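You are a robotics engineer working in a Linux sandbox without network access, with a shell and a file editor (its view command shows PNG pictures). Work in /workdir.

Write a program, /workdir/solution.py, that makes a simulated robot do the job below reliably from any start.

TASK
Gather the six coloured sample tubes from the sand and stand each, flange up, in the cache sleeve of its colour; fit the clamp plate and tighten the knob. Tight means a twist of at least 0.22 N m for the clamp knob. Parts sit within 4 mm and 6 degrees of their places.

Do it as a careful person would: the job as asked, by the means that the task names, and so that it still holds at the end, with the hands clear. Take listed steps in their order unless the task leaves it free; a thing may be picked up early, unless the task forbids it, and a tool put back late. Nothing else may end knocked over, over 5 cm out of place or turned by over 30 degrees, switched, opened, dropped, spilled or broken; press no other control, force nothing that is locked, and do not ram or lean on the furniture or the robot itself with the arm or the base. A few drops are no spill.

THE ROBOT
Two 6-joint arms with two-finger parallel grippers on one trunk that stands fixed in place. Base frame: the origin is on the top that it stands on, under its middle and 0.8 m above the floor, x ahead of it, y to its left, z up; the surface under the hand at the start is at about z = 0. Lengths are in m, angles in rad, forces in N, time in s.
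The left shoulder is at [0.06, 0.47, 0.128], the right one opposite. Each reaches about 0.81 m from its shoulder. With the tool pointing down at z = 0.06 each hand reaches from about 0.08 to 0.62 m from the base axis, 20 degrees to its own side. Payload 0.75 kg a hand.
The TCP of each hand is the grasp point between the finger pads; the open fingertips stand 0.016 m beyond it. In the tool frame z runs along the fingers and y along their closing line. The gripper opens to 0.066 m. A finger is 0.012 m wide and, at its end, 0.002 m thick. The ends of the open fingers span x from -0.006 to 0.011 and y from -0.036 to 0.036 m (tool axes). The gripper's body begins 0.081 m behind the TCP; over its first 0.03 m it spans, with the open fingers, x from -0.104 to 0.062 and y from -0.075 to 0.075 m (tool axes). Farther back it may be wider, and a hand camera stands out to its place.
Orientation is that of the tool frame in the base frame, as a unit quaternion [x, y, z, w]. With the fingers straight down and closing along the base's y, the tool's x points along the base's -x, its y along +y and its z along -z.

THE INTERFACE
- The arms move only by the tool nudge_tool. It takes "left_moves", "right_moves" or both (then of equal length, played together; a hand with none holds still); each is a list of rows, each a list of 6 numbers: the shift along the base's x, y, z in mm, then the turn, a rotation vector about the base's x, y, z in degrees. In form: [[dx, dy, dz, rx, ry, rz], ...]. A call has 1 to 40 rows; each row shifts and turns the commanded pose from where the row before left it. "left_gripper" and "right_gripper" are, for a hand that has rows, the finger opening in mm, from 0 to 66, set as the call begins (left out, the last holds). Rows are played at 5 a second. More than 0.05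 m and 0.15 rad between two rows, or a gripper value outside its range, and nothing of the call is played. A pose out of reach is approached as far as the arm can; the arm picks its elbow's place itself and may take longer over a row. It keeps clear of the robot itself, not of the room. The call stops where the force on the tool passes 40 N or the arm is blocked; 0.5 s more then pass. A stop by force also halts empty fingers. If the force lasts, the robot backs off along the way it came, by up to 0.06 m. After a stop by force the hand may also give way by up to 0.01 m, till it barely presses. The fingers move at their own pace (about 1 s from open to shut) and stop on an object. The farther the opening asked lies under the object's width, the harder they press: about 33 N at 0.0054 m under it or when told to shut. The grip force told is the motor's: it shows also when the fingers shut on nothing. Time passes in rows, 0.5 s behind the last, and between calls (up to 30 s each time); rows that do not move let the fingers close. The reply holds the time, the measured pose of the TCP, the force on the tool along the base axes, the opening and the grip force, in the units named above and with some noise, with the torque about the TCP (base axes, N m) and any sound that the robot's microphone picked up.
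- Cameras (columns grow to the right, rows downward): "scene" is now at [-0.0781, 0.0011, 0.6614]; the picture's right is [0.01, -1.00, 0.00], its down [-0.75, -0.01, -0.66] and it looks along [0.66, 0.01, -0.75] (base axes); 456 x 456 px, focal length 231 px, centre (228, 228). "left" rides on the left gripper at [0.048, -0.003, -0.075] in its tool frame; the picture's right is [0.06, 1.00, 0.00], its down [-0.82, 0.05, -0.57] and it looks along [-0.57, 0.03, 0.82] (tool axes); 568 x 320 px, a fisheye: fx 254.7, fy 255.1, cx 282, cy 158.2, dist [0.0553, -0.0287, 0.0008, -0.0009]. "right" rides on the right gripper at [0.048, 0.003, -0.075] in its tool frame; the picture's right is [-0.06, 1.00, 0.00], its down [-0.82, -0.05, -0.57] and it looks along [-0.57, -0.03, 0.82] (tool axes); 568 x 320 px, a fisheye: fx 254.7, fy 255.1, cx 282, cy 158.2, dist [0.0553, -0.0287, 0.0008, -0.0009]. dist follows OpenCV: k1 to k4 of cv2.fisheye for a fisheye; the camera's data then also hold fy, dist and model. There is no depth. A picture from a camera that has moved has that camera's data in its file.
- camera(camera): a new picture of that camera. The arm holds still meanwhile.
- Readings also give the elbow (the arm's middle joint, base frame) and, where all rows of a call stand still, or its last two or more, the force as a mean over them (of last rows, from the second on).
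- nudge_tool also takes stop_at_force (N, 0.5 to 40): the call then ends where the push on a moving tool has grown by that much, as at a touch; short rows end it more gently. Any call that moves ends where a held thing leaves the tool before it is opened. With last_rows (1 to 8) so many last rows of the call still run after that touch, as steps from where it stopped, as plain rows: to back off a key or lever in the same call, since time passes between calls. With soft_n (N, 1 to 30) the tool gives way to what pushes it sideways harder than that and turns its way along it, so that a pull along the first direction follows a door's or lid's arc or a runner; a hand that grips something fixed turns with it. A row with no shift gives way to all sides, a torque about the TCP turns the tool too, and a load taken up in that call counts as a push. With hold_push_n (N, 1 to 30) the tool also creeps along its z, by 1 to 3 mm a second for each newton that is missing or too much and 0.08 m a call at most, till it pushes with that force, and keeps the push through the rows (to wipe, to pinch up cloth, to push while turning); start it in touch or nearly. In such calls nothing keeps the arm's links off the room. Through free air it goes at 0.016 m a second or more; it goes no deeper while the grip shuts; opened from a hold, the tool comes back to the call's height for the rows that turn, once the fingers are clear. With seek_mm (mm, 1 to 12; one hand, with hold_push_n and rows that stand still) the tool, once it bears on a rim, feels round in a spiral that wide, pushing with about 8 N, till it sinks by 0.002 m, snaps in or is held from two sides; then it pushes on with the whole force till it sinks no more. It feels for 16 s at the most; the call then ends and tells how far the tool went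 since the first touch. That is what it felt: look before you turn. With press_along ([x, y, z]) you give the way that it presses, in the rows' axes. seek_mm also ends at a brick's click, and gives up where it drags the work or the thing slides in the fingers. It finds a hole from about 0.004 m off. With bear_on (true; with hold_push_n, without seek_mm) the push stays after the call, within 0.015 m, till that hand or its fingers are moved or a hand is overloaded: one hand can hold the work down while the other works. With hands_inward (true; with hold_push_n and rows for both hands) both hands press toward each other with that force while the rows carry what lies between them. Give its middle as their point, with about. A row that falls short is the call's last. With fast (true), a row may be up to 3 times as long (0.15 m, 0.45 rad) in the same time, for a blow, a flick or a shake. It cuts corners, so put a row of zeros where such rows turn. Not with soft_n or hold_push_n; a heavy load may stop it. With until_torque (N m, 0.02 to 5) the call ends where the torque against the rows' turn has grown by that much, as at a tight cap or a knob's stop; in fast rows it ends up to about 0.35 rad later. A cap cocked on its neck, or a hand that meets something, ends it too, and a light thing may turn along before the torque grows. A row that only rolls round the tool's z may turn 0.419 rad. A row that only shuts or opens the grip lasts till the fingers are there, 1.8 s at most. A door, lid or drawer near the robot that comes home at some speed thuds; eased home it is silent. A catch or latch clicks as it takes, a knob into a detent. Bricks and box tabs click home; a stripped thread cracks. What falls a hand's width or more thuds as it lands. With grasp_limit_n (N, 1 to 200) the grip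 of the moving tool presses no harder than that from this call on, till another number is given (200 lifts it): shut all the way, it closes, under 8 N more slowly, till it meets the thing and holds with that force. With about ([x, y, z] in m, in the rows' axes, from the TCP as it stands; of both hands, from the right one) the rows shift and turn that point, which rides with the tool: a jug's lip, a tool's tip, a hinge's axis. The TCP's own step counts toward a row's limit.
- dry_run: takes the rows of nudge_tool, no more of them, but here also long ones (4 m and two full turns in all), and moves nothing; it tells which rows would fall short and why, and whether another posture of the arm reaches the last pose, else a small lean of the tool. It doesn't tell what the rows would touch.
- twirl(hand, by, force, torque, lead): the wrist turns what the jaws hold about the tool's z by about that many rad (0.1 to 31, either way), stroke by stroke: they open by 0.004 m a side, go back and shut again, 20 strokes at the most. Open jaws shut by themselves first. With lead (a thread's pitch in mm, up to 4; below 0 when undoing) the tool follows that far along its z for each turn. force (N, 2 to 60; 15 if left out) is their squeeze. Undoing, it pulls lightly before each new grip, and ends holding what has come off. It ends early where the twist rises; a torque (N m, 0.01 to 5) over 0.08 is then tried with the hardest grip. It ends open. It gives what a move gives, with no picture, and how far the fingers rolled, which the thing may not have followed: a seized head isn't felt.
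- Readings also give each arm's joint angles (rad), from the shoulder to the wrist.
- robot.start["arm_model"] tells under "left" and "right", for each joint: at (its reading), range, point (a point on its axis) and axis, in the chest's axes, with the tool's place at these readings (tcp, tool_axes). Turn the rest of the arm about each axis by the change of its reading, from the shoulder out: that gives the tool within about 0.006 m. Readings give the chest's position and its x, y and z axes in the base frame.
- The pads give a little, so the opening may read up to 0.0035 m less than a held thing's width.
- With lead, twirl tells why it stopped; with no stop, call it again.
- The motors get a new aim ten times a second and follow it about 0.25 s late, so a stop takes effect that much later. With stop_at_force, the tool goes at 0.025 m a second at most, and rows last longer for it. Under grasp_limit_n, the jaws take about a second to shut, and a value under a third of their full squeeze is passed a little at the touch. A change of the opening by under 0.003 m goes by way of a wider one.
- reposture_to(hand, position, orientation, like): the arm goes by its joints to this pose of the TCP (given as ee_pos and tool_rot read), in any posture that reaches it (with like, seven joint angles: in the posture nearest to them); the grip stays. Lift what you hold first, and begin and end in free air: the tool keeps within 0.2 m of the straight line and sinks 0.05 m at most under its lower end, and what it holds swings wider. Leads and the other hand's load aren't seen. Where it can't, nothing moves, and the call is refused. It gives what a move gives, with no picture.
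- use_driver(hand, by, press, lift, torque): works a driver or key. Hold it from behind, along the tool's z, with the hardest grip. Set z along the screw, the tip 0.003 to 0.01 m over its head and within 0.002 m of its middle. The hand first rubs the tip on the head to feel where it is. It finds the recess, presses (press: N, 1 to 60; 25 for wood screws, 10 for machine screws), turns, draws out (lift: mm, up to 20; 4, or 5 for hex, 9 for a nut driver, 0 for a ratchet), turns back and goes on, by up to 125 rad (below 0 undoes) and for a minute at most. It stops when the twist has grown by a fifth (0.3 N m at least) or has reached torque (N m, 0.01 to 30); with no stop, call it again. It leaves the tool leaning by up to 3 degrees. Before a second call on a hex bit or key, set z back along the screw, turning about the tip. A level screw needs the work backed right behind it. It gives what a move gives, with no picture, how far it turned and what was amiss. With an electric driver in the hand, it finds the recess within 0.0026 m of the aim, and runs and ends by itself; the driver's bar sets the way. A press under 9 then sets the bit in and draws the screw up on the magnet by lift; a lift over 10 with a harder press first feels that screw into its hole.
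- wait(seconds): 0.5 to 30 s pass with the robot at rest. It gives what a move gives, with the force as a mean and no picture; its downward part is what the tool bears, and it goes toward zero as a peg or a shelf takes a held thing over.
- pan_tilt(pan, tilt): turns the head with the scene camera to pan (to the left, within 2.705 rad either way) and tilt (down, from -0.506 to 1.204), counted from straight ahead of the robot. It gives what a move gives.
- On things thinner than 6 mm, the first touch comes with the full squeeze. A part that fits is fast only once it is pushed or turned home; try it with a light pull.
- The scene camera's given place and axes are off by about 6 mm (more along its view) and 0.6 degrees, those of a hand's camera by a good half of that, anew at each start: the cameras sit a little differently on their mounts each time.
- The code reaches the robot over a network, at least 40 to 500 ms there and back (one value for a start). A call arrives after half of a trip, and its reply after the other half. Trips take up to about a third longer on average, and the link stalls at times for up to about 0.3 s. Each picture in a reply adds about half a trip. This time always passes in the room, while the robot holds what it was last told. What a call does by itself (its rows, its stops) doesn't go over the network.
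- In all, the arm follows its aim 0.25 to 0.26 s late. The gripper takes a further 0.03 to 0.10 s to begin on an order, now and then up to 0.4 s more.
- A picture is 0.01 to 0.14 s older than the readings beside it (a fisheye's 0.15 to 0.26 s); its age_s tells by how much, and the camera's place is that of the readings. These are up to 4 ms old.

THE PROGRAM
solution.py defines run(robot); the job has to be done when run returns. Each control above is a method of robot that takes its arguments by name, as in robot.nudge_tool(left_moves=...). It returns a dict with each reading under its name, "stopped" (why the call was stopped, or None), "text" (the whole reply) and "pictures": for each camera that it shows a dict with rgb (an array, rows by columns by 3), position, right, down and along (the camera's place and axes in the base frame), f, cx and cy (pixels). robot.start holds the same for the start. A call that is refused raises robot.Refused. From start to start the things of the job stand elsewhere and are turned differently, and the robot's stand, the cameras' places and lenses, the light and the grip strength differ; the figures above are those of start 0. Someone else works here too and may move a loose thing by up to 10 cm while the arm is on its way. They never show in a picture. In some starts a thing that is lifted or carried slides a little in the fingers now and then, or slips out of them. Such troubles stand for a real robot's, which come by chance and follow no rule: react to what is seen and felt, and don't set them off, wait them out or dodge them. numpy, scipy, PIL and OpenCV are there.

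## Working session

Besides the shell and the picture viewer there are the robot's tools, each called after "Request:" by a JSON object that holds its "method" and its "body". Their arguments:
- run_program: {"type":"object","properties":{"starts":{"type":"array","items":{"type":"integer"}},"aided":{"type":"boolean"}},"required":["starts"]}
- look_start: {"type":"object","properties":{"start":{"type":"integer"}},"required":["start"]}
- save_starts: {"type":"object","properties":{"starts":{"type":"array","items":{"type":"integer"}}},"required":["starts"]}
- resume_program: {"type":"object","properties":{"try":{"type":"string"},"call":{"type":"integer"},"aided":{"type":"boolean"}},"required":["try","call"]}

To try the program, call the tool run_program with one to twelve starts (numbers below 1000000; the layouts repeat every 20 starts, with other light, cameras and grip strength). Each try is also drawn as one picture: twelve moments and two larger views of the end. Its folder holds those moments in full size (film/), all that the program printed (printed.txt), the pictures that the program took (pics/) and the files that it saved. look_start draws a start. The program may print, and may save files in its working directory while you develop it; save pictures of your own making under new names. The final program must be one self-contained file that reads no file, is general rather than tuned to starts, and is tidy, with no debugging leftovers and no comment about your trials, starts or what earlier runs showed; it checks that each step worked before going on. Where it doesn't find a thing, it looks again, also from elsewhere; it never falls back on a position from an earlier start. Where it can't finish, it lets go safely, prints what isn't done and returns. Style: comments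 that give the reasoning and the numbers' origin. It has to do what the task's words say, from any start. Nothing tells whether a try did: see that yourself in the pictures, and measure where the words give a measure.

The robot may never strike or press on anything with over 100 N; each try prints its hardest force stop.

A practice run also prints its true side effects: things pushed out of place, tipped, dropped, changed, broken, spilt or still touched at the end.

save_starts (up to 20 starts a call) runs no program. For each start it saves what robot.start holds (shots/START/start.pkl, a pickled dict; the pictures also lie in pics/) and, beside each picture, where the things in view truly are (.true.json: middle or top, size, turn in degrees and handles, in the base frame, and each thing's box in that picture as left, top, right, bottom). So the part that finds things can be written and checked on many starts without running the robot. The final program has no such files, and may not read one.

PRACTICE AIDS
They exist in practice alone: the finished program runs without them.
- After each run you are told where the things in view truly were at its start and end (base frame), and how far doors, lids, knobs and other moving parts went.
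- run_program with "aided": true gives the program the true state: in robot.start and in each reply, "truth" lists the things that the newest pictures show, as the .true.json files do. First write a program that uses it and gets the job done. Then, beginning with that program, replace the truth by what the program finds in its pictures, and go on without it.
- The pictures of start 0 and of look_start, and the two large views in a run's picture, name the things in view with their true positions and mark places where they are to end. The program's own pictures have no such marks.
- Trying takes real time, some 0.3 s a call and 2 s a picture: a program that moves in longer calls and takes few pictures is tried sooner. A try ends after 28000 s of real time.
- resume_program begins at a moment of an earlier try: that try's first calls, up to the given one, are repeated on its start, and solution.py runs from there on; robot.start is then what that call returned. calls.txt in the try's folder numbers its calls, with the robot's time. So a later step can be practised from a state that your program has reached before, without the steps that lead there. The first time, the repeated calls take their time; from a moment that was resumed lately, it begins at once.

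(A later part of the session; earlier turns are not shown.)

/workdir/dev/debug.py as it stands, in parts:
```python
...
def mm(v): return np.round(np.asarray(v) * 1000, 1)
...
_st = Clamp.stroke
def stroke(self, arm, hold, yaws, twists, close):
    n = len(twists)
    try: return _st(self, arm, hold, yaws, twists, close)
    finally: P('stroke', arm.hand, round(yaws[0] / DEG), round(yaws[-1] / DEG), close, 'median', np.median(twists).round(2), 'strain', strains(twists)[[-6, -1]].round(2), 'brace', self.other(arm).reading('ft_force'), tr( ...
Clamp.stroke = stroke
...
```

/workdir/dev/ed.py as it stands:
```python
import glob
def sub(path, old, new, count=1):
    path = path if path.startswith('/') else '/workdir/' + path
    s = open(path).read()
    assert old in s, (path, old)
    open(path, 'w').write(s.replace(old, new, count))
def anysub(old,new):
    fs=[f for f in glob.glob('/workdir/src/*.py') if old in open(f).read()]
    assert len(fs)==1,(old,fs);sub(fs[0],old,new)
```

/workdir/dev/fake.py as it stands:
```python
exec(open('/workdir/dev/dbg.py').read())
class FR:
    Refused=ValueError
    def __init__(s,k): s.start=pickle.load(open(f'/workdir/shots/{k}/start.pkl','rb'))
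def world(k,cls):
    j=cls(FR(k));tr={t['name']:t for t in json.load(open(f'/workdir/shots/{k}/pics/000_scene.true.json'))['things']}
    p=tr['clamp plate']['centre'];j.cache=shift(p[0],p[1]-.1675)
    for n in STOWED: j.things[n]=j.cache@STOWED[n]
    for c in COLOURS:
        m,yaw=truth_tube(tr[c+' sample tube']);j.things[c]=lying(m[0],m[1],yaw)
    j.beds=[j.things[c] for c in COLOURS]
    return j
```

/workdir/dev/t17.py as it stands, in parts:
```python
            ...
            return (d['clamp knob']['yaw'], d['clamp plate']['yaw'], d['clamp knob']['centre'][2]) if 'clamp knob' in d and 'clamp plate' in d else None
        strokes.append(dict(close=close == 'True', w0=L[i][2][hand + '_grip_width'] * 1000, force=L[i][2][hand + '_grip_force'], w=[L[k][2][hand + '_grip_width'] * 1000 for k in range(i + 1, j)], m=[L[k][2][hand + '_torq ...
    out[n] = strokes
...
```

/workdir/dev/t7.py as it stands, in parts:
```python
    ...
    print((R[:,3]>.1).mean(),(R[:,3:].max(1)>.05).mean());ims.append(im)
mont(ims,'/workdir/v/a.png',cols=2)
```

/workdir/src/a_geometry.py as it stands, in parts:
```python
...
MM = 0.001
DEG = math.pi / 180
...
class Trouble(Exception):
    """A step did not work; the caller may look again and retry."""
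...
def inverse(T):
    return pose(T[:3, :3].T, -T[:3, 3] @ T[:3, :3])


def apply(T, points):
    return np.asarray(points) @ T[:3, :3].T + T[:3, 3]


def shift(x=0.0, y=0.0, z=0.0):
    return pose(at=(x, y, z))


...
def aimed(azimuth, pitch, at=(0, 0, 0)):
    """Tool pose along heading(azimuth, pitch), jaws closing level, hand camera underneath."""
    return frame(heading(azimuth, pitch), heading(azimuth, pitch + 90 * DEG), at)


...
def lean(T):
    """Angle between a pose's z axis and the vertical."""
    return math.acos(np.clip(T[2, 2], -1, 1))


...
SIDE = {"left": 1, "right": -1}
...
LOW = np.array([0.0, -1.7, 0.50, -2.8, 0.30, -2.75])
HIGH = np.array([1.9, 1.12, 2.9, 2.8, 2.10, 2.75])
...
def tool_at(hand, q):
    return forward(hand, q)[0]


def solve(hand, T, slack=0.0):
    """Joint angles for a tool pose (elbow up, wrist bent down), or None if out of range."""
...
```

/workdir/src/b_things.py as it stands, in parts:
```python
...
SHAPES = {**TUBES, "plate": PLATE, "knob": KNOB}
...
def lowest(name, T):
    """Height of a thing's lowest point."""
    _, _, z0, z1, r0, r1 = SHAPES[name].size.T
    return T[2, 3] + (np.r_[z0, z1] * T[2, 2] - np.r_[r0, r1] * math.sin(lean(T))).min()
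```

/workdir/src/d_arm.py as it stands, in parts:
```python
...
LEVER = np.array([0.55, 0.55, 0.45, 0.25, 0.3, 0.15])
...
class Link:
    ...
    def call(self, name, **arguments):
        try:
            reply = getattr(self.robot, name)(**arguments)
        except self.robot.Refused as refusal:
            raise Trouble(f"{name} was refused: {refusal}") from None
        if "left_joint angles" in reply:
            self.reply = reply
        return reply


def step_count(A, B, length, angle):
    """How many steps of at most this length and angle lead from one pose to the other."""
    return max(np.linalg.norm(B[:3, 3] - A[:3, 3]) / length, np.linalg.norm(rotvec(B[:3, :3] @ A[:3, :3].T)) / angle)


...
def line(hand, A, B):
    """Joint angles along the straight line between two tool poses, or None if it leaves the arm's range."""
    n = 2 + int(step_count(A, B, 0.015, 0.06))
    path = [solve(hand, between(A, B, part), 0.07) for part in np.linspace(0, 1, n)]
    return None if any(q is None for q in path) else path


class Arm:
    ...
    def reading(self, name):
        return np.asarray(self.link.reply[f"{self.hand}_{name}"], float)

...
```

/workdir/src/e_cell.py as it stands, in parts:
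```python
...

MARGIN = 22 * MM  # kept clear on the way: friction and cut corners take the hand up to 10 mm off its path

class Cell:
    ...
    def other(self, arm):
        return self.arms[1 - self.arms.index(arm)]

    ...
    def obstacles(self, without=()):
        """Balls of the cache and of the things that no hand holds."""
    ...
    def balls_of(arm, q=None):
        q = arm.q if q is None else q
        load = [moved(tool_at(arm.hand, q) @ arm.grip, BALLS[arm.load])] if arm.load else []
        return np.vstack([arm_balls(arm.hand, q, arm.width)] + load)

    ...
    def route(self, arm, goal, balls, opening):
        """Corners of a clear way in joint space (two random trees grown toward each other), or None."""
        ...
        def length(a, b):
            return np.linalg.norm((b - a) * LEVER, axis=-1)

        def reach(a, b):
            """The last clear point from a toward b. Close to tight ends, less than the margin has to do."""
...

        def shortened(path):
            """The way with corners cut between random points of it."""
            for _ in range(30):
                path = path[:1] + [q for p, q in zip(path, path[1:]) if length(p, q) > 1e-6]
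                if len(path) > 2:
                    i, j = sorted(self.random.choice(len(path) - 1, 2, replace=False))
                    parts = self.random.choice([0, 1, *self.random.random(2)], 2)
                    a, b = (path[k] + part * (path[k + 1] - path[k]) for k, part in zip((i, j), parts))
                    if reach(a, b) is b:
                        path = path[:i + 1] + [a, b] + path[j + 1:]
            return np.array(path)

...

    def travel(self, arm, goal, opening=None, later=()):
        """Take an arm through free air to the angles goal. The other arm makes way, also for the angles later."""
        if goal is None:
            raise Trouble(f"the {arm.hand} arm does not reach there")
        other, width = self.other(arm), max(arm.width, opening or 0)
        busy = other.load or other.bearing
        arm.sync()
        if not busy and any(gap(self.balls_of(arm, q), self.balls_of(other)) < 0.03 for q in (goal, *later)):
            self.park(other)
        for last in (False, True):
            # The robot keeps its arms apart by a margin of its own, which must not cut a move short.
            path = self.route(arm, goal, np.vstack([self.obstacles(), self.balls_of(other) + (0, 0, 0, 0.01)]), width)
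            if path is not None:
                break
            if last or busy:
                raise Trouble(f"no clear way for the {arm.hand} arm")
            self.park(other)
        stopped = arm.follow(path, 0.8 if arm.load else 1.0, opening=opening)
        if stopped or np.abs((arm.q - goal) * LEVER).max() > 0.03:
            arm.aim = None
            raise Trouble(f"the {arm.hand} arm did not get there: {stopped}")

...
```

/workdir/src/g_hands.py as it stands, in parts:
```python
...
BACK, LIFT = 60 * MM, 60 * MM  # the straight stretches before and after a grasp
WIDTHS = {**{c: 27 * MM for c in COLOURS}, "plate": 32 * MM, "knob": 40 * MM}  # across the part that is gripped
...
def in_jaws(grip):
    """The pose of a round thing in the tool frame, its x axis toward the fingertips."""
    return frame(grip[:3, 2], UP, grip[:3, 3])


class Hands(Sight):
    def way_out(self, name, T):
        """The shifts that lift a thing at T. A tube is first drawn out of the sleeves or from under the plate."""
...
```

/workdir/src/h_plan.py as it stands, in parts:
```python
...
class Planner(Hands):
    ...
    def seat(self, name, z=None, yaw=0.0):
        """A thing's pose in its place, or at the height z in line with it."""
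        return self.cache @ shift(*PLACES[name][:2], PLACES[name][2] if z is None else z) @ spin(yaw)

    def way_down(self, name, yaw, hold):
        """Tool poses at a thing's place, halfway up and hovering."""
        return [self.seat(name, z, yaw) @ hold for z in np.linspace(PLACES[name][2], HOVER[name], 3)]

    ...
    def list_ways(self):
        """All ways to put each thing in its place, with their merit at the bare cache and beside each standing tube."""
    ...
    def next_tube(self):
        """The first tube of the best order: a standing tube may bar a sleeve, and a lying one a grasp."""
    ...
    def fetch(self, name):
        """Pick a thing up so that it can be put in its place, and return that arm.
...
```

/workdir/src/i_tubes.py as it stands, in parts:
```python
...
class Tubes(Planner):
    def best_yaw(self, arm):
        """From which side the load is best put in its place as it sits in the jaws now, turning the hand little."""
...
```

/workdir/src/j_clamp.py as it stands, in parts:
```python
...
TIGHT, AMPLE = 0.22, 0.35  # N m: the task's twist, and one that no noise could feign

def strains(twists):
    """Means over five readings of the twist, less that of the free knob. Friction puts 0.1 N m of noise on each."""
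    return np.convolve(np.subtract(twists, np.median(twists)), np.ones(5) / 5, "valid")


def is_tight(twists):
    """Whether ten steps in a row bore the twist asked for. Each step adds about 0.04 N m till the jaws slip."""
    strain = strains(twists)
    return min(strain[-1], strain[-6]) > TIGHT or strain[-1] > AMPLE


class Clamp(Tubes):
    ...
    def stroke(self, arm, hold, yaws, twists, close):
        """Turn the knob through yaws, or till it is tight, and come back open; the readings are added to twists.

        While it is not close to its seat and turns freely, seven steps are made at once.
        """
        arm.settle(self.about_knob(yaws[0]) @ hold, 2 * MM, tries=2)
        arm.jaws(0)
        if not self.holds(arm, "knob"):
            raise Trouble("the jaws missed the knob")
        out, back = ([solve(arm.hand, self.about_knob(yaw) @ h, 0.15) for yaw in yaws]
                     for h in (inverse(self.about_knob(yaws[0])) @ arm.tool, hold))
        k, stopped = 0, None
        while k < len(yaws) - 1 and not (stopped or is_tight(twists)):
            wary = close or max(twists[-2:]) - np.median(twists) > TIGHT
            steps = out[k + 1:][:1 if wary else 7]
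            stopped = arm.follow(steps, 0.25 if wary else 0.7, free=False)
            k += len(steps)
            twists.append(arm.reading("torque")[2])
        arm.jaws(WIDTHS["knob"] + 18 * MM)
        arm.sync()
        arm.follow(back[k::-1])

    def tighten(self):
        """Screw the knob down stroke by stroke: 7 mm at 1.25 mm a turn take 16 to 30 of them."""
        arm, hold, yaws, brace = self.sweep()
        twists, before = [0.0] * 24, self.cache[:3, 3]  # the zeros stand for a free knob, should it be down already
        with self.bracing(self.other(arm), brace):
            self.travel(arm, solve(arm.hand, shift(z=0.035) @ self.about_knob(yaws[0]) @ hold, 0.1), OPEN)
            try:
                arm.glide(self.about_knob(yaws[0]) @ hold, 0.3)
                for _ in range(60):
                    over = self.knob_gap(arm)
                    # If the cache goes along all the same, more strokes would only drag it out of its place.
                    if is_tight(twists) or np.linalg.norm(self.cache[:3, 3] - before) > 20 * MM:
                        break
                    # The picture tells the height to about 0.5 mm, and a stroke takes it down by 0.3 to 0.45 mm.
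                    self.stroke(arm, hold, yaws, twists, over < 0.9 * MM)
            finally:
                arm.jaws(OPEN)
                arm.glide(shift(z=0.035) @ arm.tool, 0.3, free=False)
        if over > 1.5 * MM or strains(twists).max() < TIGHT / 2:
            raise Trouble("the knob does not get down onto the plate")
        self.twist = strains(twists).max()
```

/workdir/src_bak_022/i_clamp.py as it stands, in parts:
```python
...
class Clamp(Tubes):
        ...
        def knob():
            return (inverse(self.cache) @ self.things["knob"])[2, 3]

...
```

```bash
cd /workdir/dev && python - <<'EOF'
from ed import *
anysub('''def strains(twists):
    """Means over five readings of the twist, less that of the free knob. Friction puts 0.1 N m of noise on each."""
    return np.convolve(np.subtract(twists, np.median(twists)), np.ones(5) / 5, "valid")


def is_tight(twists):
    """Whether ten steps in a row bore the twist asked for. Each step adds about 0.04 N m till the jaws slip."""
    strain = strains(twists)
    return min(strain[-1], strain[-6]) > TIGHT or strain[-1] > AMPLE
''', '''class Feel:
    """What the hand felt at each step round the knob: the twist, and by how much the jaws' opening changed."""

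    def __init__(self):
        self.twists, self.jolts = [0.0] * 24, []  # the zeros stand for a free knob, should it be down already

    def strains(self, count=5):
        """Running means of the twist, less that of the free knob. Friction puts 0.1 N m of noise on each reading."""
        return np.convolve(np.subtract(self.twists, np.median(self.twists)), np.ones(count) / count, "valid")

    def stalled(self):
        """Whether ten steps in a row bore the twist asked for, or the jaws have slipped for a whole stroke.

        Once the knob is down, each step adds about 0.04 N m, until the jaws slip at 0.3 N m or more. They then
        ride over its knurls, which changes their opening by 0.3 mm a step and makes the twist swing.
        """
        strains = self.strains()
        return min(strains[-1], strains[-6]) > TIGHT or strains[-1] > AMPLE or sum(self.jolts[-40:]) > 8 * MM
''')
anysub('''    def stroke(self, arm, hold, yaws, twists, close):
        """Turn the knob through yaws, or till it is tight, and come back open; the readings are added to twists.
''', '''    def stroke(self, arm, hold, yaws, feel, close):
        """Turn the knob through yaws, or till it stalls, and come back open; the readings are added to feel.
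''')
anysub('''not (stopped or is_tight(twists)):
            wary = close or max(twists[-2:]) - np.median(twists) > TIGHT
            steps = out[k + 1:][:1 if wary else 7]
''', '''not (stopped or feel.stalled()):
            wary = close or feel.strains(1)[-2:].max() > TIGHT
            steps, width = out[k + 1:][:1 if wary else 7], arm.width
''')
anysub('''            twists.append(arm.reading("torque")[2])
''', '''            feel.twists.append(arm.reading("torque")[2])
            feel.jolts.append(abs(arm.width - width))
''')
anysub('''        twists, before = [0.0] * 24, self.cache[:3, 3]  # the zeros stand for a free knob, should it be down already
''', '''        feel, before = Feel(), self.cache[:3, 3]
''')
anysub('if is_tight(twists) or', 'if feel.stalled() or')
anysub('self.stroke(arm, hold, yaws, twists, over', 'self.stroke(arm, hold, yaws, feel, over')
anysub('''strains(twists).max() < TIGHT / 2:
            raise Trouble("the knob does not get down onto the plate")
        self.twist = strains(twists).max()''', '''feel.strains().max() < TIGHT / 2:
            raise Trouble("the knob does not get down onto the plate")
        self.twist = feel.strains().max()''')
p='/workdir/dev/debug.py'; s=open(p).read()
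s=s.replace('''def stroke(self, arm, hold, yaws, twists, close):
    n = len(twists)
    try: return _st(self, arm, hold, yaws, twists, close)''','''def stroke(self, arm, hold, yaws, feel, close):
    twists = feel.twists; n = len(twists)
    try: return _st(self, arm, hold, yaws, feel, close)''').replace("strains(twists)[[-6, -1]].round(2),", "feel.strains()[[-6, -1]].round(2), 'jolts', mm(sum(feel.jolts[-40:])),")
open(p,'w').write(s)
EOF
grep -n "is_tight\|strains(twists)" ../src/*.py debug.py; cat dbg.py | head -20; cat ../build.sh; cat x8.py | head -60
```

```text
import sys,pickle,glob,json,time
sys.path.insert(0,'/workdir/dev')
from mont import *
for _f in sorted(glob.glob('/workdir/src/[a-y]_*.py')): exec(compile(open(_f).read(),_f,'exec'))
np.set_printoptions(precision=4,suppress=True,linewidth=200)
def overlay(pic,bodies,sc=3,count=None,flip=True,crop=True):
    im=cv2.resize((pic.rgb*255).astype(np.uint8),None,fx=sc,fy=sc,interpolation=cv2.INTER_CUBIC);U=[]
    for i in range(count or len(bodies)):
        E=Edges(pic,bodies,i,3);w=E.match(np.zeros(len(E.uv)),.8)[1]/E.weight;U.append(E.uv)
        for u,ww in zip(E.uv,w): cv2.circle(im,tuple(np.round((u+.5)*sc-.5).astype(int).tolist()),1,(0,255,255) if ww>.5 else (255,0,255),-1)
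    U=np.vstack(U)
    if crop and len(U):
        a=np.maximum((U.min(0)-20)*sc,0).astype(int);b=((U.max(0)+20)*sc).astype(int);im=im[a[1]:b[1],a[0]:b[0]]
    return im[::-1,::-1] if flip and pic.lens.bend is not None else im
def truth_tube(t):
    a=math.radians(t['yaw']-90);b=math.radians(t['tilt'])
    return np.array(t['centre']),a
#!/bin/bash
# usage: build.sh            -> final solution;  build.sh dev/x.py -> with debug hooks and that run()
cd /workdir
if [ -z "$1" ]; then cat src/[0-9a-z]_*.py > solution.py; else cat src/[0-9a-z]_*.py dev/debug.py "$@" > solution.py; fi
python -m pyflakes solution.py 2>/dev/null | head; python -c "import ast;ast.parse(open('solution.py').read())"; wc -l solution.py
# dev only: practise the recoveries by dropping loads and by displacing what the program believes
FAULT = dict(tube=1 / 170, plate=1 / 70, knob=1 / 70, most=dict(tube=4, plate=1, knob=1), move=0.12, tighten=False)
DROPS = collections.Counter(); RNG = [None]
def rng():
    if RNG[0] is None: RNG[0] = np.random.default_rng(int(abs(JOB[0].head[:3, 3].sum()) * 1e7) + SEED)
    return RNG[0]
SEED = 0
_nudge = Arm.nudge
def nudge(self, rows, opening=None):
    kind = self.load and ('tube' if self.load in COLOURS else self.load)
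    if kind and opening is None and len(rows) > 3 and DROPS[kind] < FAULT['most'][kind] and JOB[0].holds(self, self.load):
        k = rng().geometric(FAULT[kind]) + 1
        if k < len(rows):
            r = _nudge(self, rows[:k])
            if r: return r
            DROPS[kind] += 1
            T = self.tool @ self.grip
            P('INJECT drop', self.load, 'middle', mm(apply(T, SHAPES[self.load].middle)).round(), 'in cache', mm((inverse(JOB[0].cache) @ T)[:3, 3]).round(), 'lean', round(lean(T) / DEG))
            _nudge(self, [[0] * 6], 0.05 if kind == 'tube' else self.width + 0.02); _nudge(self, [[0] * 6] * 3); _nudge(self, [[0] * 6], 0)
            self.aim = None
            return 'the thing left the tool'
    return _nudge(self, rows, opening)
Arm.nudge = nudge
_fetch = Planner.fetch
def fetch(self, name):
    if name in COLOURS and lean(self.things[name]) > 1.4 and rng().random() < FAULT['move']:
        for _ in range(20):
            T = self.things[name]; m = shift(*apply(T, SHAPES[name].middle))
            T = shift(*rng().uniform(0.03, 0.1) * heading(rng().uniform(0, 7))) @ m @ spin(rng().normal(0, 0.3)) @ inverse(m) @ T
            if gap(moved(T, TUBE_BALLS), self.obstacles([name])) > 0.02 and T[0, 3] > 0.15:
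                P('INJECT move', name, mm(T[:3, 3] - self.things[name][:3, 3]).round()); self.things[name] = T; break
    return _fetch(self, name)
Planner.fetch = fetch
if not FAULT['tighten']:
    def _t(self): self.twist = 0.01
    Clamp.tighten = _t
```

```bash
cd /workdir/dev && cat > t19.py <<'EOF'
"""Carry paths of the tubes in the three layouts."""
exec(open('fake.py').read())
import matplotlib; matplotlib.use('Agg'); import matplotlib.pyplot as plt
def put(j, arm, q, w):
    j.link.reply = dict(j.link.reply); j.link.reply[arm.hand + '_joint angles'] = np.insert(q, 2, 0).tolist(); j.link.reply[arm.hand + '_grip_width'] = w
def parked(arm):
    s = SIDE[arm.hand]; return solve(arm.hand, aimed(-s * 40 * DEG, 90 * DEG, (0.25, s * 0.33, 0.3)))
fig, ax = plt.subplots(3, 3, figsize=(15, 12)); tot = []
for k in (0, 1, 2):
    j = world(k, Job); j.list_ways()
    def carry(arm, goal, tag):
        t0 = time.time(); path = j.route(arm, goal, np.vstack([j.obstacles(), j.balls_of(j.other(arm)) + (0, 0, 0, 0.01)]), arm.width); dt = time.time() - t0
        c = [arm.q, *path]; Q = np.vstack([np.linspace(a, b, 2 + int(np.abs(b - a).max() / 0.02), endpoint=False) for a, b in zip(c, c[1:])] + [goal])
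        poses = [tool_at(arm.hand, q) for q in Q]
        rows = np.r_[0, np.cumsum([max(step_count(A, B, 0.034, 0.12), np.abs(b - a).max() / 0.2) for A, B, a, b in zip(poses, poses[1:], Q, Q[1:])])] / 0.8
        M = np.array([apply(T @ arm.grip, SHAPES[arm.load].middle) for T in poses]); low = min(lowest(arm.load, T @ arm.grip) for T in poses)
        high = np.sum(np.diff(rows) * (M[1:, 2] > 0.13)); tot.append((rows[-1], high, np.sum(np.diff(rows) * M[1:, 2]), dt))
        print(k, arm.load, tag, arm.hand, 'corners', len(path), 'rows', round(rows[-1]), 'high rows', round(high), 'mean h', round(np.sum(np.diff(rows) * M[1:, 2]) / rows[-1] * 1000), 'lowest', round(low * 1000), 'min x high', round(M[M[:, 2] > .13, 0].min(initial=1) * 1000), 'cpu', round(dt, 1))
        col = {'plate': 'olive', 'knob': 'k', 'yellow': 'gold'}.get(arm.load, arm.load)
        ax[0, k].plot(-M[:, 1], M[:, 0], color=col); ax[0, k].scatter(-M[M[:, 2] > .13, 1], M[M[:, 2] > .13, 0], color=col, s=8); ax[1, k].plot(rows, M[:, 2], color=col); ax[2, k].plot(rows, [lean(T @ arm.grip) / DEG for T in poses], color=col)
    def take(arm, name, hold):
        T = j.things[name] @ hold; thing = j.things.pop(name); arm.load, arm.grip = name, in_jaws(inverse(hold))
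        put(j, j.other(arm), parked(j.other(arm)), 0.066); put(j, arm, solve(arm.hand, j.way_out(name, thing)[-1] @ T), WIDTHS[name])
    def lay(arm, spot):
        carry(arm, solve(arm.hand, shift(z=LIFT) @ spot @ inverse(arm.grip), 0.1), 'lay'); j.things[arm.load] = spot; arm.load = None
    j.take, j.lay = take, lay
    while len(j.done) < 8:
        name = j.next_tube() if len(j.done) < 6 else 'plate' if len(j.done) == 6 else 'knob'
        arm = j.fetch(name)
        if arm:
            yaw = j.best_yaw(arm); carry(arm, solve(arm.hand, j.way_down(name, yaw, inverse(arm.grip))[-1]), 'stand')
            arm.load = None; j.things[name] = j.seat(name); j.done.add(name)
    ax[0, k].set_aspect('equal'); ax[0, k].set_xlim(-.4, .45); ax[0, k].set_ylim(0, .65)
print('sum rows, high rows, height*rows, cpu', np.sum(tot, 0).round(1))
plt.tight_layout(); plt.savefig('/workdir/v/a.png', dpi=70)
EOF
time python t19.py
```

```text
Traceback (most recent call last):
  File "/workdir/dev/t19.py", line 3, in <module>
    import matplotlib; matplotlib.use('Agg'); import matplotlib.pyplot as plt
    ^^^^^^^^^^^^^^^^^
ModuleNotFoundError: No module named 'matplotlib'

real	0m1.219s
user	0m1.144s
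sys	0m0.136s
```

```bash
cd /workdir/dev && python - <<'EOF'
s=open('t19.py').read()
s=s.replace("import matplotlib; matplotlib.use('Agg'); import matplotlib.pyplot as plt\n","IM=np.full((800,1500,3),255,np.uint8)\nRGB=dict(green=(0,160,0),blue=(0,0,255),purple=(150,0,200),red=(255,0,0),orange=(255,140,0),yellow=(200,200,0),plate=(100,100,0),knob=(0,0,0))\n")
s=s.replace("fig, ax = plt.subplots(3, 3, figsize=(15, 12)); tot = []","tot = []")
a=s.index("        col = {"); b=s.index("    def take")
s=s[:a]+'''        top = np.c_[250 + 500 * k - M[:, 1] * 550, 400 - M[:, 0] * 550].astype(np.int32); cv2.polylines(IM, [top], False, RGB[arm.load], 1)
        for p in top[M[:, 2] > .13][::2]: cv2.circle(IM, tuple(p.tolist()), 2, RGB[arm.load], -1)
        cv2.circle(IM, (int(250 + 500 * k - j.cache[1, 3] * 550), int(400 - j.cache[0, 3] * 550)), int(.085 * 550), (128, 128, 128), 1); cv2.line(IM, (0, 400), (1500, 400), (0, 0, 0), 1)
        cv2.polylines(IM, [np.c_[500 * k + rows * 7, 800 - M[:, 2] * 1000].astype(np.int32)], False, RGB[arm.load], 1)
'''+s[b:]
s=s.replace("    ax[0, k].set_aspect('equal'); ax[0, k].set_xlim(-.4, .45); ax[0, k].set_ylim(0, .65)\n","").replace("plt.tight_layout(); plt.savefig('/workdir/v/a.png', dpi=70)","cv2.imwrite('/workdir/v/a.png', IM[..., ::-1])")
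open('t19.py','w').write(s)
EOF
time python t19.py
```

```text
0 red stand right corners 6 rows 23 high rows 12 mean h 154 lowest 60 min x high 324 cpu 9.6
0 green stand left corners 7 rows 35 high rows 32 mean h 258 lowest 60 min x high 291 cpu 11.2
0 purple stand left corners 5 rows 20 high rows 11 mean h 163 lowest 59 min x high 429 cpu 10.8
0 orange stand right corners 3 rows 41 high rows 37 mean h 209 lowest 60 min x high 392 cpu 15.5
0 blue lay right corners 6 rows 27 high rows 14 mean h 129 lowest 60 min x high 290 cpu 14.2
0 blue stand left corners 6 rows 41 high rows 38 mean h 341 lowest 60 min x high 220 cpu 11.5
0 yellow lay right corners 1 rows 4 high rows 0 mean h 76 lowest 60 min x high 1000 cpu 0.2
0 yellow stand right corners 3 rows 24 high rows 15 mean h 163 lowest 60 min x high 431 cpu 7.2
0 plate stand left corners 6 rows 16 high rows 15 mean h 238 lowest 104 min x high 459 cpu 23.2
0 knob stand left corners 6 rows 21 high rows 19 mean h 234 lowest 90 min x high 340 cpu 12.2
1 red stand right corners 6 rows 22 high rows 16 mean h 198 lowest 60 min x high 272 cpu 9.7
1 orange stand right corners 5 rows 47 high rows 43 mean h 214 lowest 60 min x high 379 cpu 10.6
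1 green stand left corners 5 rows 39 high rows 37 mean h 258 lowest 60 min x high 243 cpu 11.6
1 purple stand left corners 6 rows 18 high rows 11 mean h 159 lowest 58 min x high 379 cpu 10.9
1 yellow lay right corners 7 rows 29 high rows 0 mean h 85 lowest 60 min x high 1000 cpu 15.4
1 yellow stand right corners 9 rows 41 high rows 32 mean h 285 lowest 43 min x high 156 cpu 13.6
1 blue lay right corners 5 rows 23 high rows 16 mean h 155 lowest 60 min x high 220 cpu 16.7
1 blue stand left corners 10 rows 40 high rows 38 mean h 329 lowest 60 min x high 202 cpu 15.1
1 plate stand left corners 7 rows 17 high rows 13 mean h 228 lowest 77 min x high 409 cpu 30.8
1 knob stand left corners 6 rows 13 high rows 12 mean h 239 lowest 90 min x high 293 cpu 13.8
2 red stand right corners 7 rows 24 high rows 14 mean h 161 lowest 60 min x high 313 cpu 10.5
2 orange stand right corners 5 rows 44 high rows 37 mean h 222 lowest 60 min x high 362 cpu 11.7
2 green stand left corners 5 rows 42 high rows 40 mean h 250 lowest 60 min x high 311 cpu 11.0
2 purple stand left corners 5 rows 19 high rows 11 mean h 159 lowest 59 min x high 429 cpu 10.5
2 yellow lay right corners 7 rows 21 high rows 0 mean h 101 lowest 53 min x high 1000 cpu 12.9
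2 yellow stand right corners 6 rows 36 high rows 32 mean h 323 lowest 60 min x high 268 cpu 12.2
2 blue lay right corners 6 rows 27 high rows 20 mean h 141 lowest 60 min x high 299 cpu 11.4
2 blue stand left corners 7 rows 41 high rows 33 mean h 312 lowest 50 min x high 278 cpu 14.4
2 plate stand left corners 6 rows 32 high rows 31 mean h 297 lowest 104 min x high 442 cpu 31.8
2 knob stand left corners 7 rows 18 high rows 15 mean h 213 lowest 90 min x high 301 cpu 7.9
sum rows, high rows, height*rows, cpu [845.3 644.2 190.7 398.2]
real	8m26.961s
user	8m43.331s
sys	0m52.037s
```

View /workdir/v/a.png

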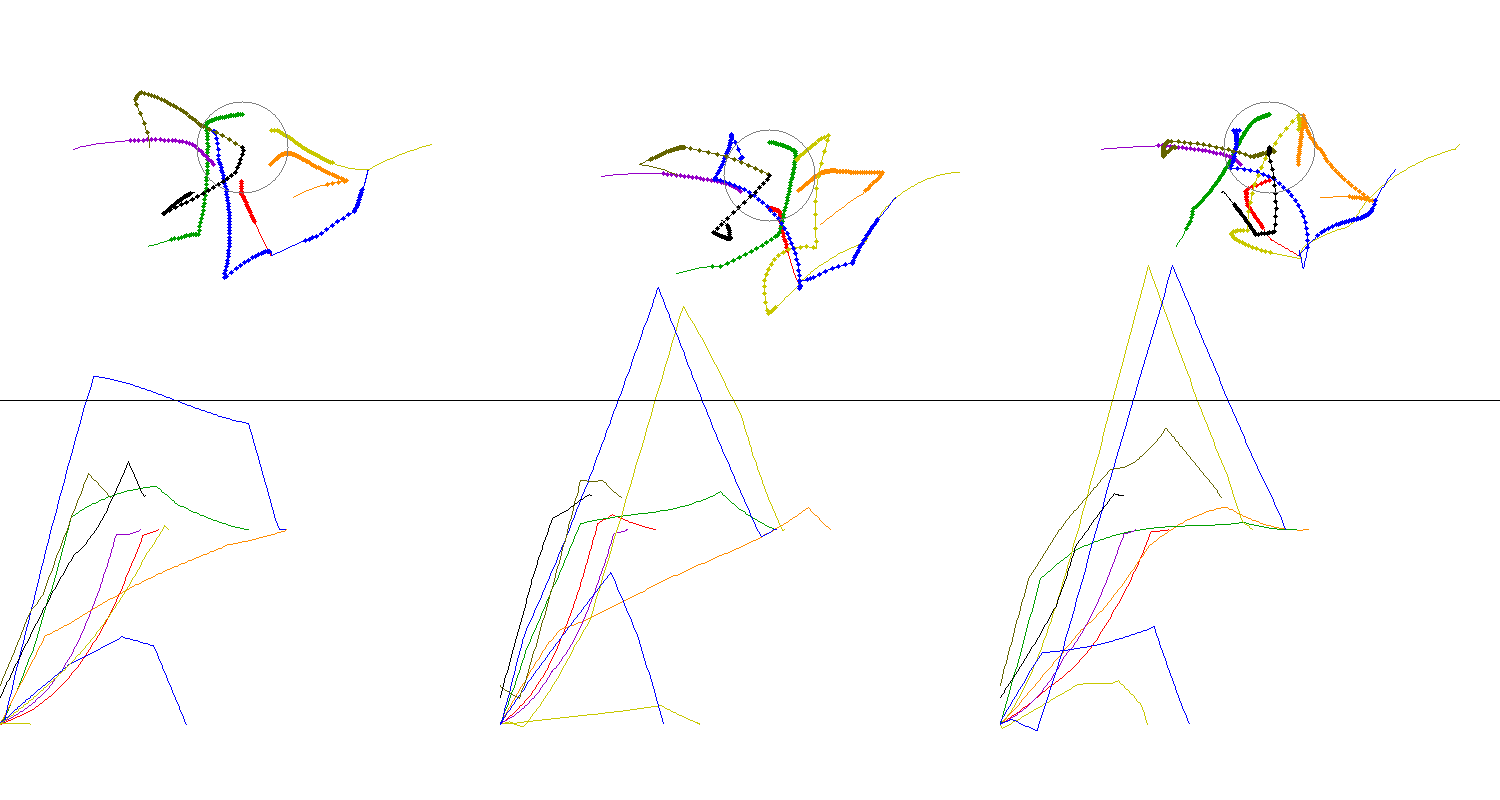

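```bash
cd /workdir/dev && python - <<'EOF'
s=open('t19.py').read()
a=s.index("    def carry(arm"); b=s.index("    def take")
body=s[a:b]
gen=s[:a]+'''    def carry(arm, goal, tag):
        PROBLEMS.append((k, tag, arm.hand, arm.load, arm.grip, arm.q, goal, dict(j.things), set(j.done))); put(j, arm, goal, arm.width)
'''+s[b:s.index("print('sum rows")]+"pickle.dump(PROBLEMS, open('carries.pkl', 'wb'))\n"
open('t19a.py','w').write(gen.replace("tot = []","PROBLEMS = []"))
head=s[:s.index("for k in (0, 1, 2)")]
import textwrap
ev=head+textwrap.dedent(body).replace("def carry(arm, goal, tag)","def carry(j, k, arm, goal, tag)").replace("; tot.append((rows[-1], high, np.sum(np.diff(rows) * M[1:, 2]), dt))","")
ev=ev[:ev.index("    print(k, arm.load")]+'''    return k, arm.load, tag, len(path), rows, M, low, dt, high, j.cache
def job(p):
    k, tag, hand, load, grip, q, goal, things, done = p
    j = world(k, Job); j.things, j.done = things, done; arm = next(a for a in j.arms if a.hand == hand); arm.load, arm.grip = load, grip
    put(j, j.other(arm), parked(j.other(arm)), 0.066); put(j, arm, q, WIDTHS[load])
    return carry(j, k, arm, goal, tag)
import multiprocessing
if len(sys.argv) > 1: exec(sys.argv[1])
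for k, load, tag, n, rows, M, low, dt, high, cache in multiprocessing.Pool(2).map(job, pickle.load(open('carries.pkl', 'rb')), 1):
    tot.append((rows[-1], high, np.sum(np.diff(rows) * M[1:, 2]), dt, M[:, 2].max() / 30, n / 30))
    if len(sys.argv) > 2: print(k, load, tag, 'corners', n, 'rows', round(rows[-1]), 'high', round(high), 'max h', round(M[:, 2].max() * 1000), 'lowest', round(low * 1000), 'min x high', round(M[M[:, 2] > .13, 0].min(initial=1) * 1000), 'cpu', round(dt, 1))
    top = np.c_[250 + 500 * k - M[:, 1] * 550, 400 - M[:, 0] * 550].astype(np.int32); cv2.polylines(IM, [top], False, RGB[load], 1)
    for p in top[M[:, 2] > .13][::2]: cv2.circle(IM, tuple(p.tolist()), 2, RGB[load], -1)
    cv2.circle(IM, (int(250 + 500 * k - cache[1, 3] * 550), int(400 - cache[0, 3] * 550)), int(.085 * 550), (128, 128, 128), 1); cv2.line(IM, (0, 400), (1500, 400), (0, 0, 0), 1)
    cv2.polylines(IM, [np.c_[500 * k + rows * 7, 800 - M[:, 2] * 1000].astype(np.int32)], False, RGB[load], 1)
print('sum rows, high rows, height*rows, cpu, mean max h, corners', np.sum(tot, 0).round(3))
cv2.imwrite('/workdir/v/a.png', IM[..., ::-1])
'''
open('t19b.py','w').write(ev)
EOF
export OMP_NUM_THREADS=1 OPENBLAS_NUM_THREADS=1; time python t19a.py; cat ../src/a_geometry.py | sed -n 1,222p
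```

```text
"""Stand six sample tubes in the sleeves of their colours, fit the clamp plate and tighten the knob.

The readings of the arms are off by millimetres and degrees, while a sleeve leaves 1.5 mm all round. So each hand's
camera first looks at the cache from six sides, which gives the joints' zero errors and the camera's mount. All things
are then measured by fitting their outlines to the hand cameras' pictures, and moves are planned round them.

A tube is lowered into its sleeve while the other hand's camera watches it; plate and knob go onto the stud under the
holding hand's own camera. The knob is screwed down from the side in strokes, while the other hand holds the cache.
Each step is checked by a picture or by the jaws' opening. One that fails raises Trouble, upon which the hands are
emptied, what is missing is looked for, and the job goes on from there.

Lengths are in m and angles in rad, unless a table says otherwise.
"""
import collections
import contextlib
import functools
import itertools
import math

import cv2
import numpy as np
from scipy.optimize import least_squares
from scipy.spatial import ConvexHull
from scipy.spatial.transform import Rotation

MM = 0.001
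DEG = math.pi / 180
UP = np.array([0.0, 0.0, 1.0])
YAWS = np.arange(-180, 180, 10) * DEG


class Trouble(Exception):
    """A step did not work; the caller may look again and retry."""


# ---------------------------------------------------------------- poses (4 x 4 matrices)

def unit(v):
    return np.asarray(v, float) / (np.linalg.norm(v) + 1e-12)


def turn(v):
    """Rotation matrix of a rotation vector."""
    x, y, z = v
    a = math.sqrt(x * x + y * y + z * z) + 1e-12
    k = np.array([[0, -z, y], [z, 0, -x], [-y, x, 0]]) / a
    return np.eye(3) + math.sin(a) * k + (1 - math.cos(a)) * k @ k


def rotvec(rot):
    return Rotation.from_matrix(rot).as_rotvec()


def pose(rot=np.eye(3), at=(0, 0, 0)):
    T = np.eye(4)
    T[:3, :3], T[:3, 3] = rot, at
    return T


def inverse(T):
    return pose(T[:3, :3].T, -T[:3, 3] @ T[:3, :3])


def apply(T, points):
    return np.asarray(points) @ T[:3, :3].T + T[:3, 3]


def shift(x=0.0, y=0.0, z=0.0):
    return pose(at=(x, y, z))


def spin(angle):
    return pose(turn((0, 0, angle)))


def small(d):
    """The pose made of a shift d[:3] and a rotation vector d[3:6]."""
    return pose(turn(d[3:6]), d[:3])


def frame(z, x, at=(0, 0, 0)):
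    """The pose with this z axis and its x axis as near to x as can be."""
    z = unit(z)
    x = unit(x - z * np.dot(x, z))
    return pose(np.c_[x, np.cross(z, x), z], at)


def heading(azimuth, pitch=0.0):
    """Unit vector along an azimuth, dipping under the horizon by pitch."""
    return np.array([math.cos(azimuth) * math.cos(pitch), math.sin(azimuth) * math.cos(pitch), -math.sin(pitch)])


def aimed(azimuth, pitch, at=(0, 0, 0)):
    """Tool pose along heading(azimuth, pitch), jaws closing level, hand camera underneath."""
    return frame(heading(azimuth, pitch), heading(azimuth, pitch + 90 * DEG), at)


def between(A, B, part):
    return pose(turn(part * rotvec(B[:3, :3] @ A[:3, :3].T)) @ A[:3, :3], A[:3, 3] + part * (B[:3, 3] - A[:3, 3]))


def lean(T):
    """Angle between a pose's z axis and the vertical."""
    return math.acos(np.clip(T[2, 2], -1, 1))


def ramp(x, zero, one):
    return np.clip((x - zero) / (one - zero), 0, 1)


# ---------------------------------------------------------------- the arms

# Links and ranges of robot.start["arm_model"], turned back to zero angles. The ranges are cut by
# 0.1 to 0.2 rad for the joints' zero errors, and the wrist keeps 0.3 rad from its straight,
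# singular posture, through which nudge_tool does not follow.
SIDE = {"left": 1, "right": -1}
UPPER_ARM, FOREARM, HAND = np.array([0.0595, 0.0, 0.3]), 0.3, 0.1998
LOW = np.array([0.0, -1.7, 0.50, -2.8, 0.30, -2.75])
HIGH = np.array([1.9, 1.12, 2.9, 2.8, 2.10, 2.75])


def shoulder(hand):
    return np.array([0.06, 0.47 * SIDE[hand], 0.128])


def forward(hand, q):
    """Tool pose, elbow and wrist centre at the joint angles q."""
    s = SIDE[hand]
    base = turn((0, 0, -s * q[0]))
    elbow = shoulder(hand) + base @ turn((0, q[1], 0)) @ UPPER_ARM
    rot = base @ turn((0, q[1] + q[2], 0))
    wrist = elbow + FOREARM * rot[:, 2]
    rot = rot @ turn((0, 0, -s * q[3])) @ turn((0, q[4], 0)) @ turn((0, 0, -s * q[5]))
    return pose(rot, wrist + HAND * rot[:, 2]), elbow, wrist


def tool_at(hand, q):
    return forward(hand, q)[0]


def solve(hand, T, slack=0.0):
    """Joint angles for a tool pose (elbow up, wrist bent down), or None if out of range."""
    s = SIDE[hand]
    w = T[:3, 3] - HAND * T[:3, 2] - shoulder(hand)
    upper, kink = np.linalg.norm(UPPER_ARM), math.atan2(UPPER_ARM[0], UPPER_ARM[2])
    c = (w @ w - upper ** 2 - FOREARM ** 2) / (2 * upper * FOREARM)
    if abs(c) > 1:
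        return None
    bend, azimuth = math.acos(c), math.atan2(w[1], w[0])
    q2 = (math.atan2(math.hypot(w[0], w[1]), w[2]) - kink
          - math.atan2(FOREARM * math.sin(bend), upper + FOREARM * c))
    m = (turn((0, 0, azimuth)) @ turn((0, q2 + bend + kink, 0))).T @ T[:3, :3]
    q = np.array([-s * azimuth, q2, bend + kink, -s * math.atan2(m[1, 2], m[0, 2]),
                  math.acos(np.clip(m[2, 2], -1, 1)), -s * math.atan2(m[2, 1], -m[2, 0])])
    return q if np.all((q >= LOW - slack) & (q <= HIGH + slack)) else None


def leeway(q):
    """How far the nearest joint is from the end of its working range."""
    return min((q - LOW).min(), (HIGH - q).min())


class Hull:
    """Convex piece of the gripper, from boxes (x0, x1, y0, y1, z) in mm that it is stretched over."""

    def __init__(self, *sections):
        self.corners = MM * np.array([(x, y, s[4]) for s in sections for x in s[:2] for y in s[2:4]], float)
        self.planes = np.unique(ConvexHull(self.corners).equations.round(6), axis=0)

    def distance(self, points):
        return (points @ self.planes[:, :3].T + self.planes[:, 3]).max(1)

    def cuts(self, origin, points):
        """Which of the lines from origin to the points pass through the piece."""
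        start = self.planes[:, :3] @ origin + self.planes[:, 3]
        rate = (points - origin) @ self.planes[:, :3].T + 1e-12
        t = -start / rate
        return np.where(rate < 0, t, 0).max(1, initial=0) < np.where(rate > 0, t, 1).min(1, initial=1)


# The gripper in tool axes: the task's figures, completed from side views by the other hand's camera.
FINGERS = {s: Hull((-6, 11, 0, 3 * s, 16), (-27, 33, 0, 28 * s, -47), (-21, 21, 0, 30 * s, -73)) for s in (1, -1)}
HOUSING = [Hull((-23, 23, -76, 76, -73), (-23, 23, -76, 76, -101)),
           Hull((20, 64, -10, 10, -73), (20, 64, -10, 10, -97)),
           Hull((-115, -35, -28, 28, -96), (-115, -35, -28, 28, -140)),
           Hull((-38, 38, -38, 38, -101), (-38, 38, -38, 38, -225))]


def gripper(T, opening):
    """The gripper's pieces with their poses."""
    return [(FINGERS[s], T @ shift(y=s * opening / 2)) for s in (1, -1)] + [(h, T) for h in HOUSING]


def beads(a, b, radius):
    """Balls (x, y, z, radius) that fill a rod from a to b."""
    n = 2 + int(np.linalg.norm(np.subtract(b, a)) / (0.9 * radius))
    return np.c_[np.linspace(a, b, n), np.full(n, radius)]


def moved(T, balls):
    return np.c_[apply(T, balls[:, :3]), balls[:, 3]]


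def distance(points, balls):
    """How far each point is from the nearest ball."""
    square = (points ** 2).sum(-1)[..., None] + (balls[:, :3] ** 2).sum(1) - 2 * points @ balls[:, :3].T
    return (np.sqrt(np.maximum(square, 0)) - balls[:, 3]).min(-1, initial=1.0)


def gap(balls, others):
    return (distance(balls[:, :3], others) - balls[:, 3]).min(initial=1.0)


def arm_balls(hand, q, opening):
    """A whole arm as an obstacle for the other one."""
    T, elbow, wrist = forward(hand, q)
    y = opening / 2
    rods = [((0, s * y, 0.01), (0, s * (y + 0.014), -0.04), 0.018) for s in (1, -1)]
    rods += [((0, -y - 0.014, -0.055), (0, y + 0.014, -0.055), 0.033), ((0, -0.06, -0.087), (0, 0.06, -0.087), 0.03),
             ((0.05, 0, -0.085), (-0.09, 0, -0.12), 0.034), ((0, 0, -0.1), (0, 0, -0.2), 0.05)]
    return np.vstack([moved(T, np.vstack([beads(*r) for r in rods])),
                      beads(wrist, elbow, 0.045), beads(elbow, shoulder(hand), 0.05)])
real	2m1.905s
user	1m57.932s
sys	0m0.239s
```

```bash
cd /workdir/dev && python - <<'EOF'
from ed import *
s=open('/workdir/src/e_cell.py').read()
a=s.index("        def shortened(path):"); b=s.index("    def travel(")
new='''        def peril(q):
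            """How high a load would fall from. It may bounce about as far, which counts more near the table's edge."""
            if not arm.load:
                return 1.0
            x, _, z = apply(tool_at(arm.hand, q) @ arm.grip, SHAPES[arm.load].middle)
            return max(z, 0.08) + max(z + 0.1 - x, 0)

        def cost(path):
            return sum(length(a, b) * (peril(a) + 4 * peril((a + b) / 2) + peril(b)) for a, b in zip(path, path[1:]))

        def improved(path, rounds):
            """The way with random stretches of it cut short or, where that carries the load lower, bent."""
            for _ in range(rounds):
                path = path[:1] + [q for p, q in zip(path, path[1:]) if length(p, q) > 1e-6] or path
                places = self.random.random(2) * (len(path) - 1)
                u, v = sorted(np.where(self.random.random(2) < 0.5, places, np.clip(places.round(), 0, len(path) - 1 - 1e-9)))
                i, j = int(u), int(v)
                a, b = (path[k] + (w - k) * (path[k + 1] - path[k]) for k, w in ((i, u), (j, v)))
                scatter = self.random.normal(size=(BENDS if arm.load else 0, 6)) * SCATTER * length(a, b) / LEVER
                bent = [[a, bend, b] for bend in np.clip((a + b) / 2 + scatter, LOW, HIGH)]
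                way = min([[a, b]] + bent, key=cost)
                if (cost(way) < 0.99 * cost([a, *path[i + 1:j + 1], b])
                        and all(reach(p, q) is q for p, q in zip(way, way[1:]))):
                    path = path[:i + 1] + way + path[j + 1:]
            return path

        paths = [improved(path, FIRST) for path in itertools.islice(iter(search, None), TRIES if arm.load else 2)]
        return [*improved(min(paths, key=cost), MORE if arm.load else 0)[1:-1], goal] if paths else None

'''
s=s[:a]+new+s[b:]
s=s.replace("MARGIN = 22","BENDS, SCATTER, FIRST, TRIES, MORE = 6, 0.1, 30, 3, 120\nMARGIN = 22")
open('/workdir/src/e_cell.py','w').write(s)
EOF
export OMP_NUM_THREADS=1 OPENBLAS_NUM_THREADS=1; time python t19b.py pass v
```

```text
0 red stand corners 6 rows 24 high 10 max h 270 lowest 46 min x high 314 cpu 7.5
0 green stand corners 11 rows 39 high 15 max h 270 lowest 60 min x high 515 cpu 13.2
0 purple stand corners 6 rows 20 high 10 max h 270 lowest 49 min x high 429 cpu 7.9
0 orange stand corners 9 rows 45 high 22 max h 270 lowest 59 min x high 411 cpu 10.0
0 blue lay corners 8 rows 38 high 30 max h 299 lowest 60 min x high 208 cpu 11.4
0 blue stand corners 7 rows 42 high 34 max h 322 lowest 60 min x high 295 cpu 7.7
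0 yellow lay corners 1 rows 4 high 0 max h 76 lowest 60 min x high 1000 cpu 2.2
0 yellow stand corners 8 rows 27 high 10 max h 270 lowest 42 min x high 483 cpu 7.1
0 plate stand corners 6 rows 14 high 14 max h 315 lowest 104 min x high 459 cpu 20.3
0 knob stand corners 6 rows 19 high 10 max h 304 lowest 62 min x high 310 cpu 10.7
1 red stand corners 6 rows 22 high 11 max h 270 lowest 50 min x high 285 cpu 10.0
1 orange stand corners 10 rows 44 high 41 max h 317 lowest 60 min x high 293 cpu 9.9
1 green stand corners 7 rows 35 high 15 max h 270 lowest 60 min x high 415 cpu 10.5
1 purple stand corners 9 rows 19 high 11 max h 270 lowest 43 min x high 356 cpu 5.7
1 yellow lay corners 4 rows 22 high 0 max h 86 lowest 59 min x high 1000 cpu 10.5
1 yellow stand corners 20 rows 65 high 49 max h 324 lowest 43 min x high 157 cpu 11.0
1 blue lay corners 7 rows 20 high 13 max h 231 lowest 60 min x high 230 cpu 12.1
1 blue stand corners 15 rows 44 high 41 max h 344 lowest 60 min x high 187 cpu 11.4
1 plate stand corners 3 rows 23 high 22 max h 311 lowest 104 min x high 409 cpu 19.5
1 knob stand corners 7 rows 18 high 13 max h 336 lowest 67 min x high 409 cpu 9.3
2 red stand corners 8 rows 31 high 15 max h 316 lowest 44 min x high 336 cpu 10.3
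2 orange stand corners 7 rows 44 high 27 max h 272 lowest 52 min x high 420 cpu 9.5
2 green stand corners 9 rows 37 high 17 max h 276 lowest 60 min x high 478 cpu 9.9
2 purple stand corners 7 rows 19 high 12 max h 272 lowest 57 min x high 429 cpu 7.3
2 yellow lay corners 8 rows 20 high 0 max h 82 lowest 48 min x high 1000 cpu 10.3
2 yellow stand corners 9 rows 28 high 23 max h 351 lowest 60 min x high 258 cpu 11.0
2 blue lay corners 9 rows 29 high 22 max h 276 lowest 60 min x high 270 cpu 8.9
2 blue stand corners 10 rows 41 high 32 max h 278 lowest 43 min x high 249 cpu 9.8
2 plate stand corners 8 rows 22 high 13 max h 305 lowest 57 min x high 459 cpu 18.8
2 knob stand corners 7 rows 25 high 12 max h 304 lowest 69 min x high 302 cpu 9.2
sum rows, high rows, height*rows, cpu, mean max h, corners [882.566 544.089 159.649 312.808   0.272   7.933]
real	2m39.734s
user	4m52.746s
sys	0m15.421s
```

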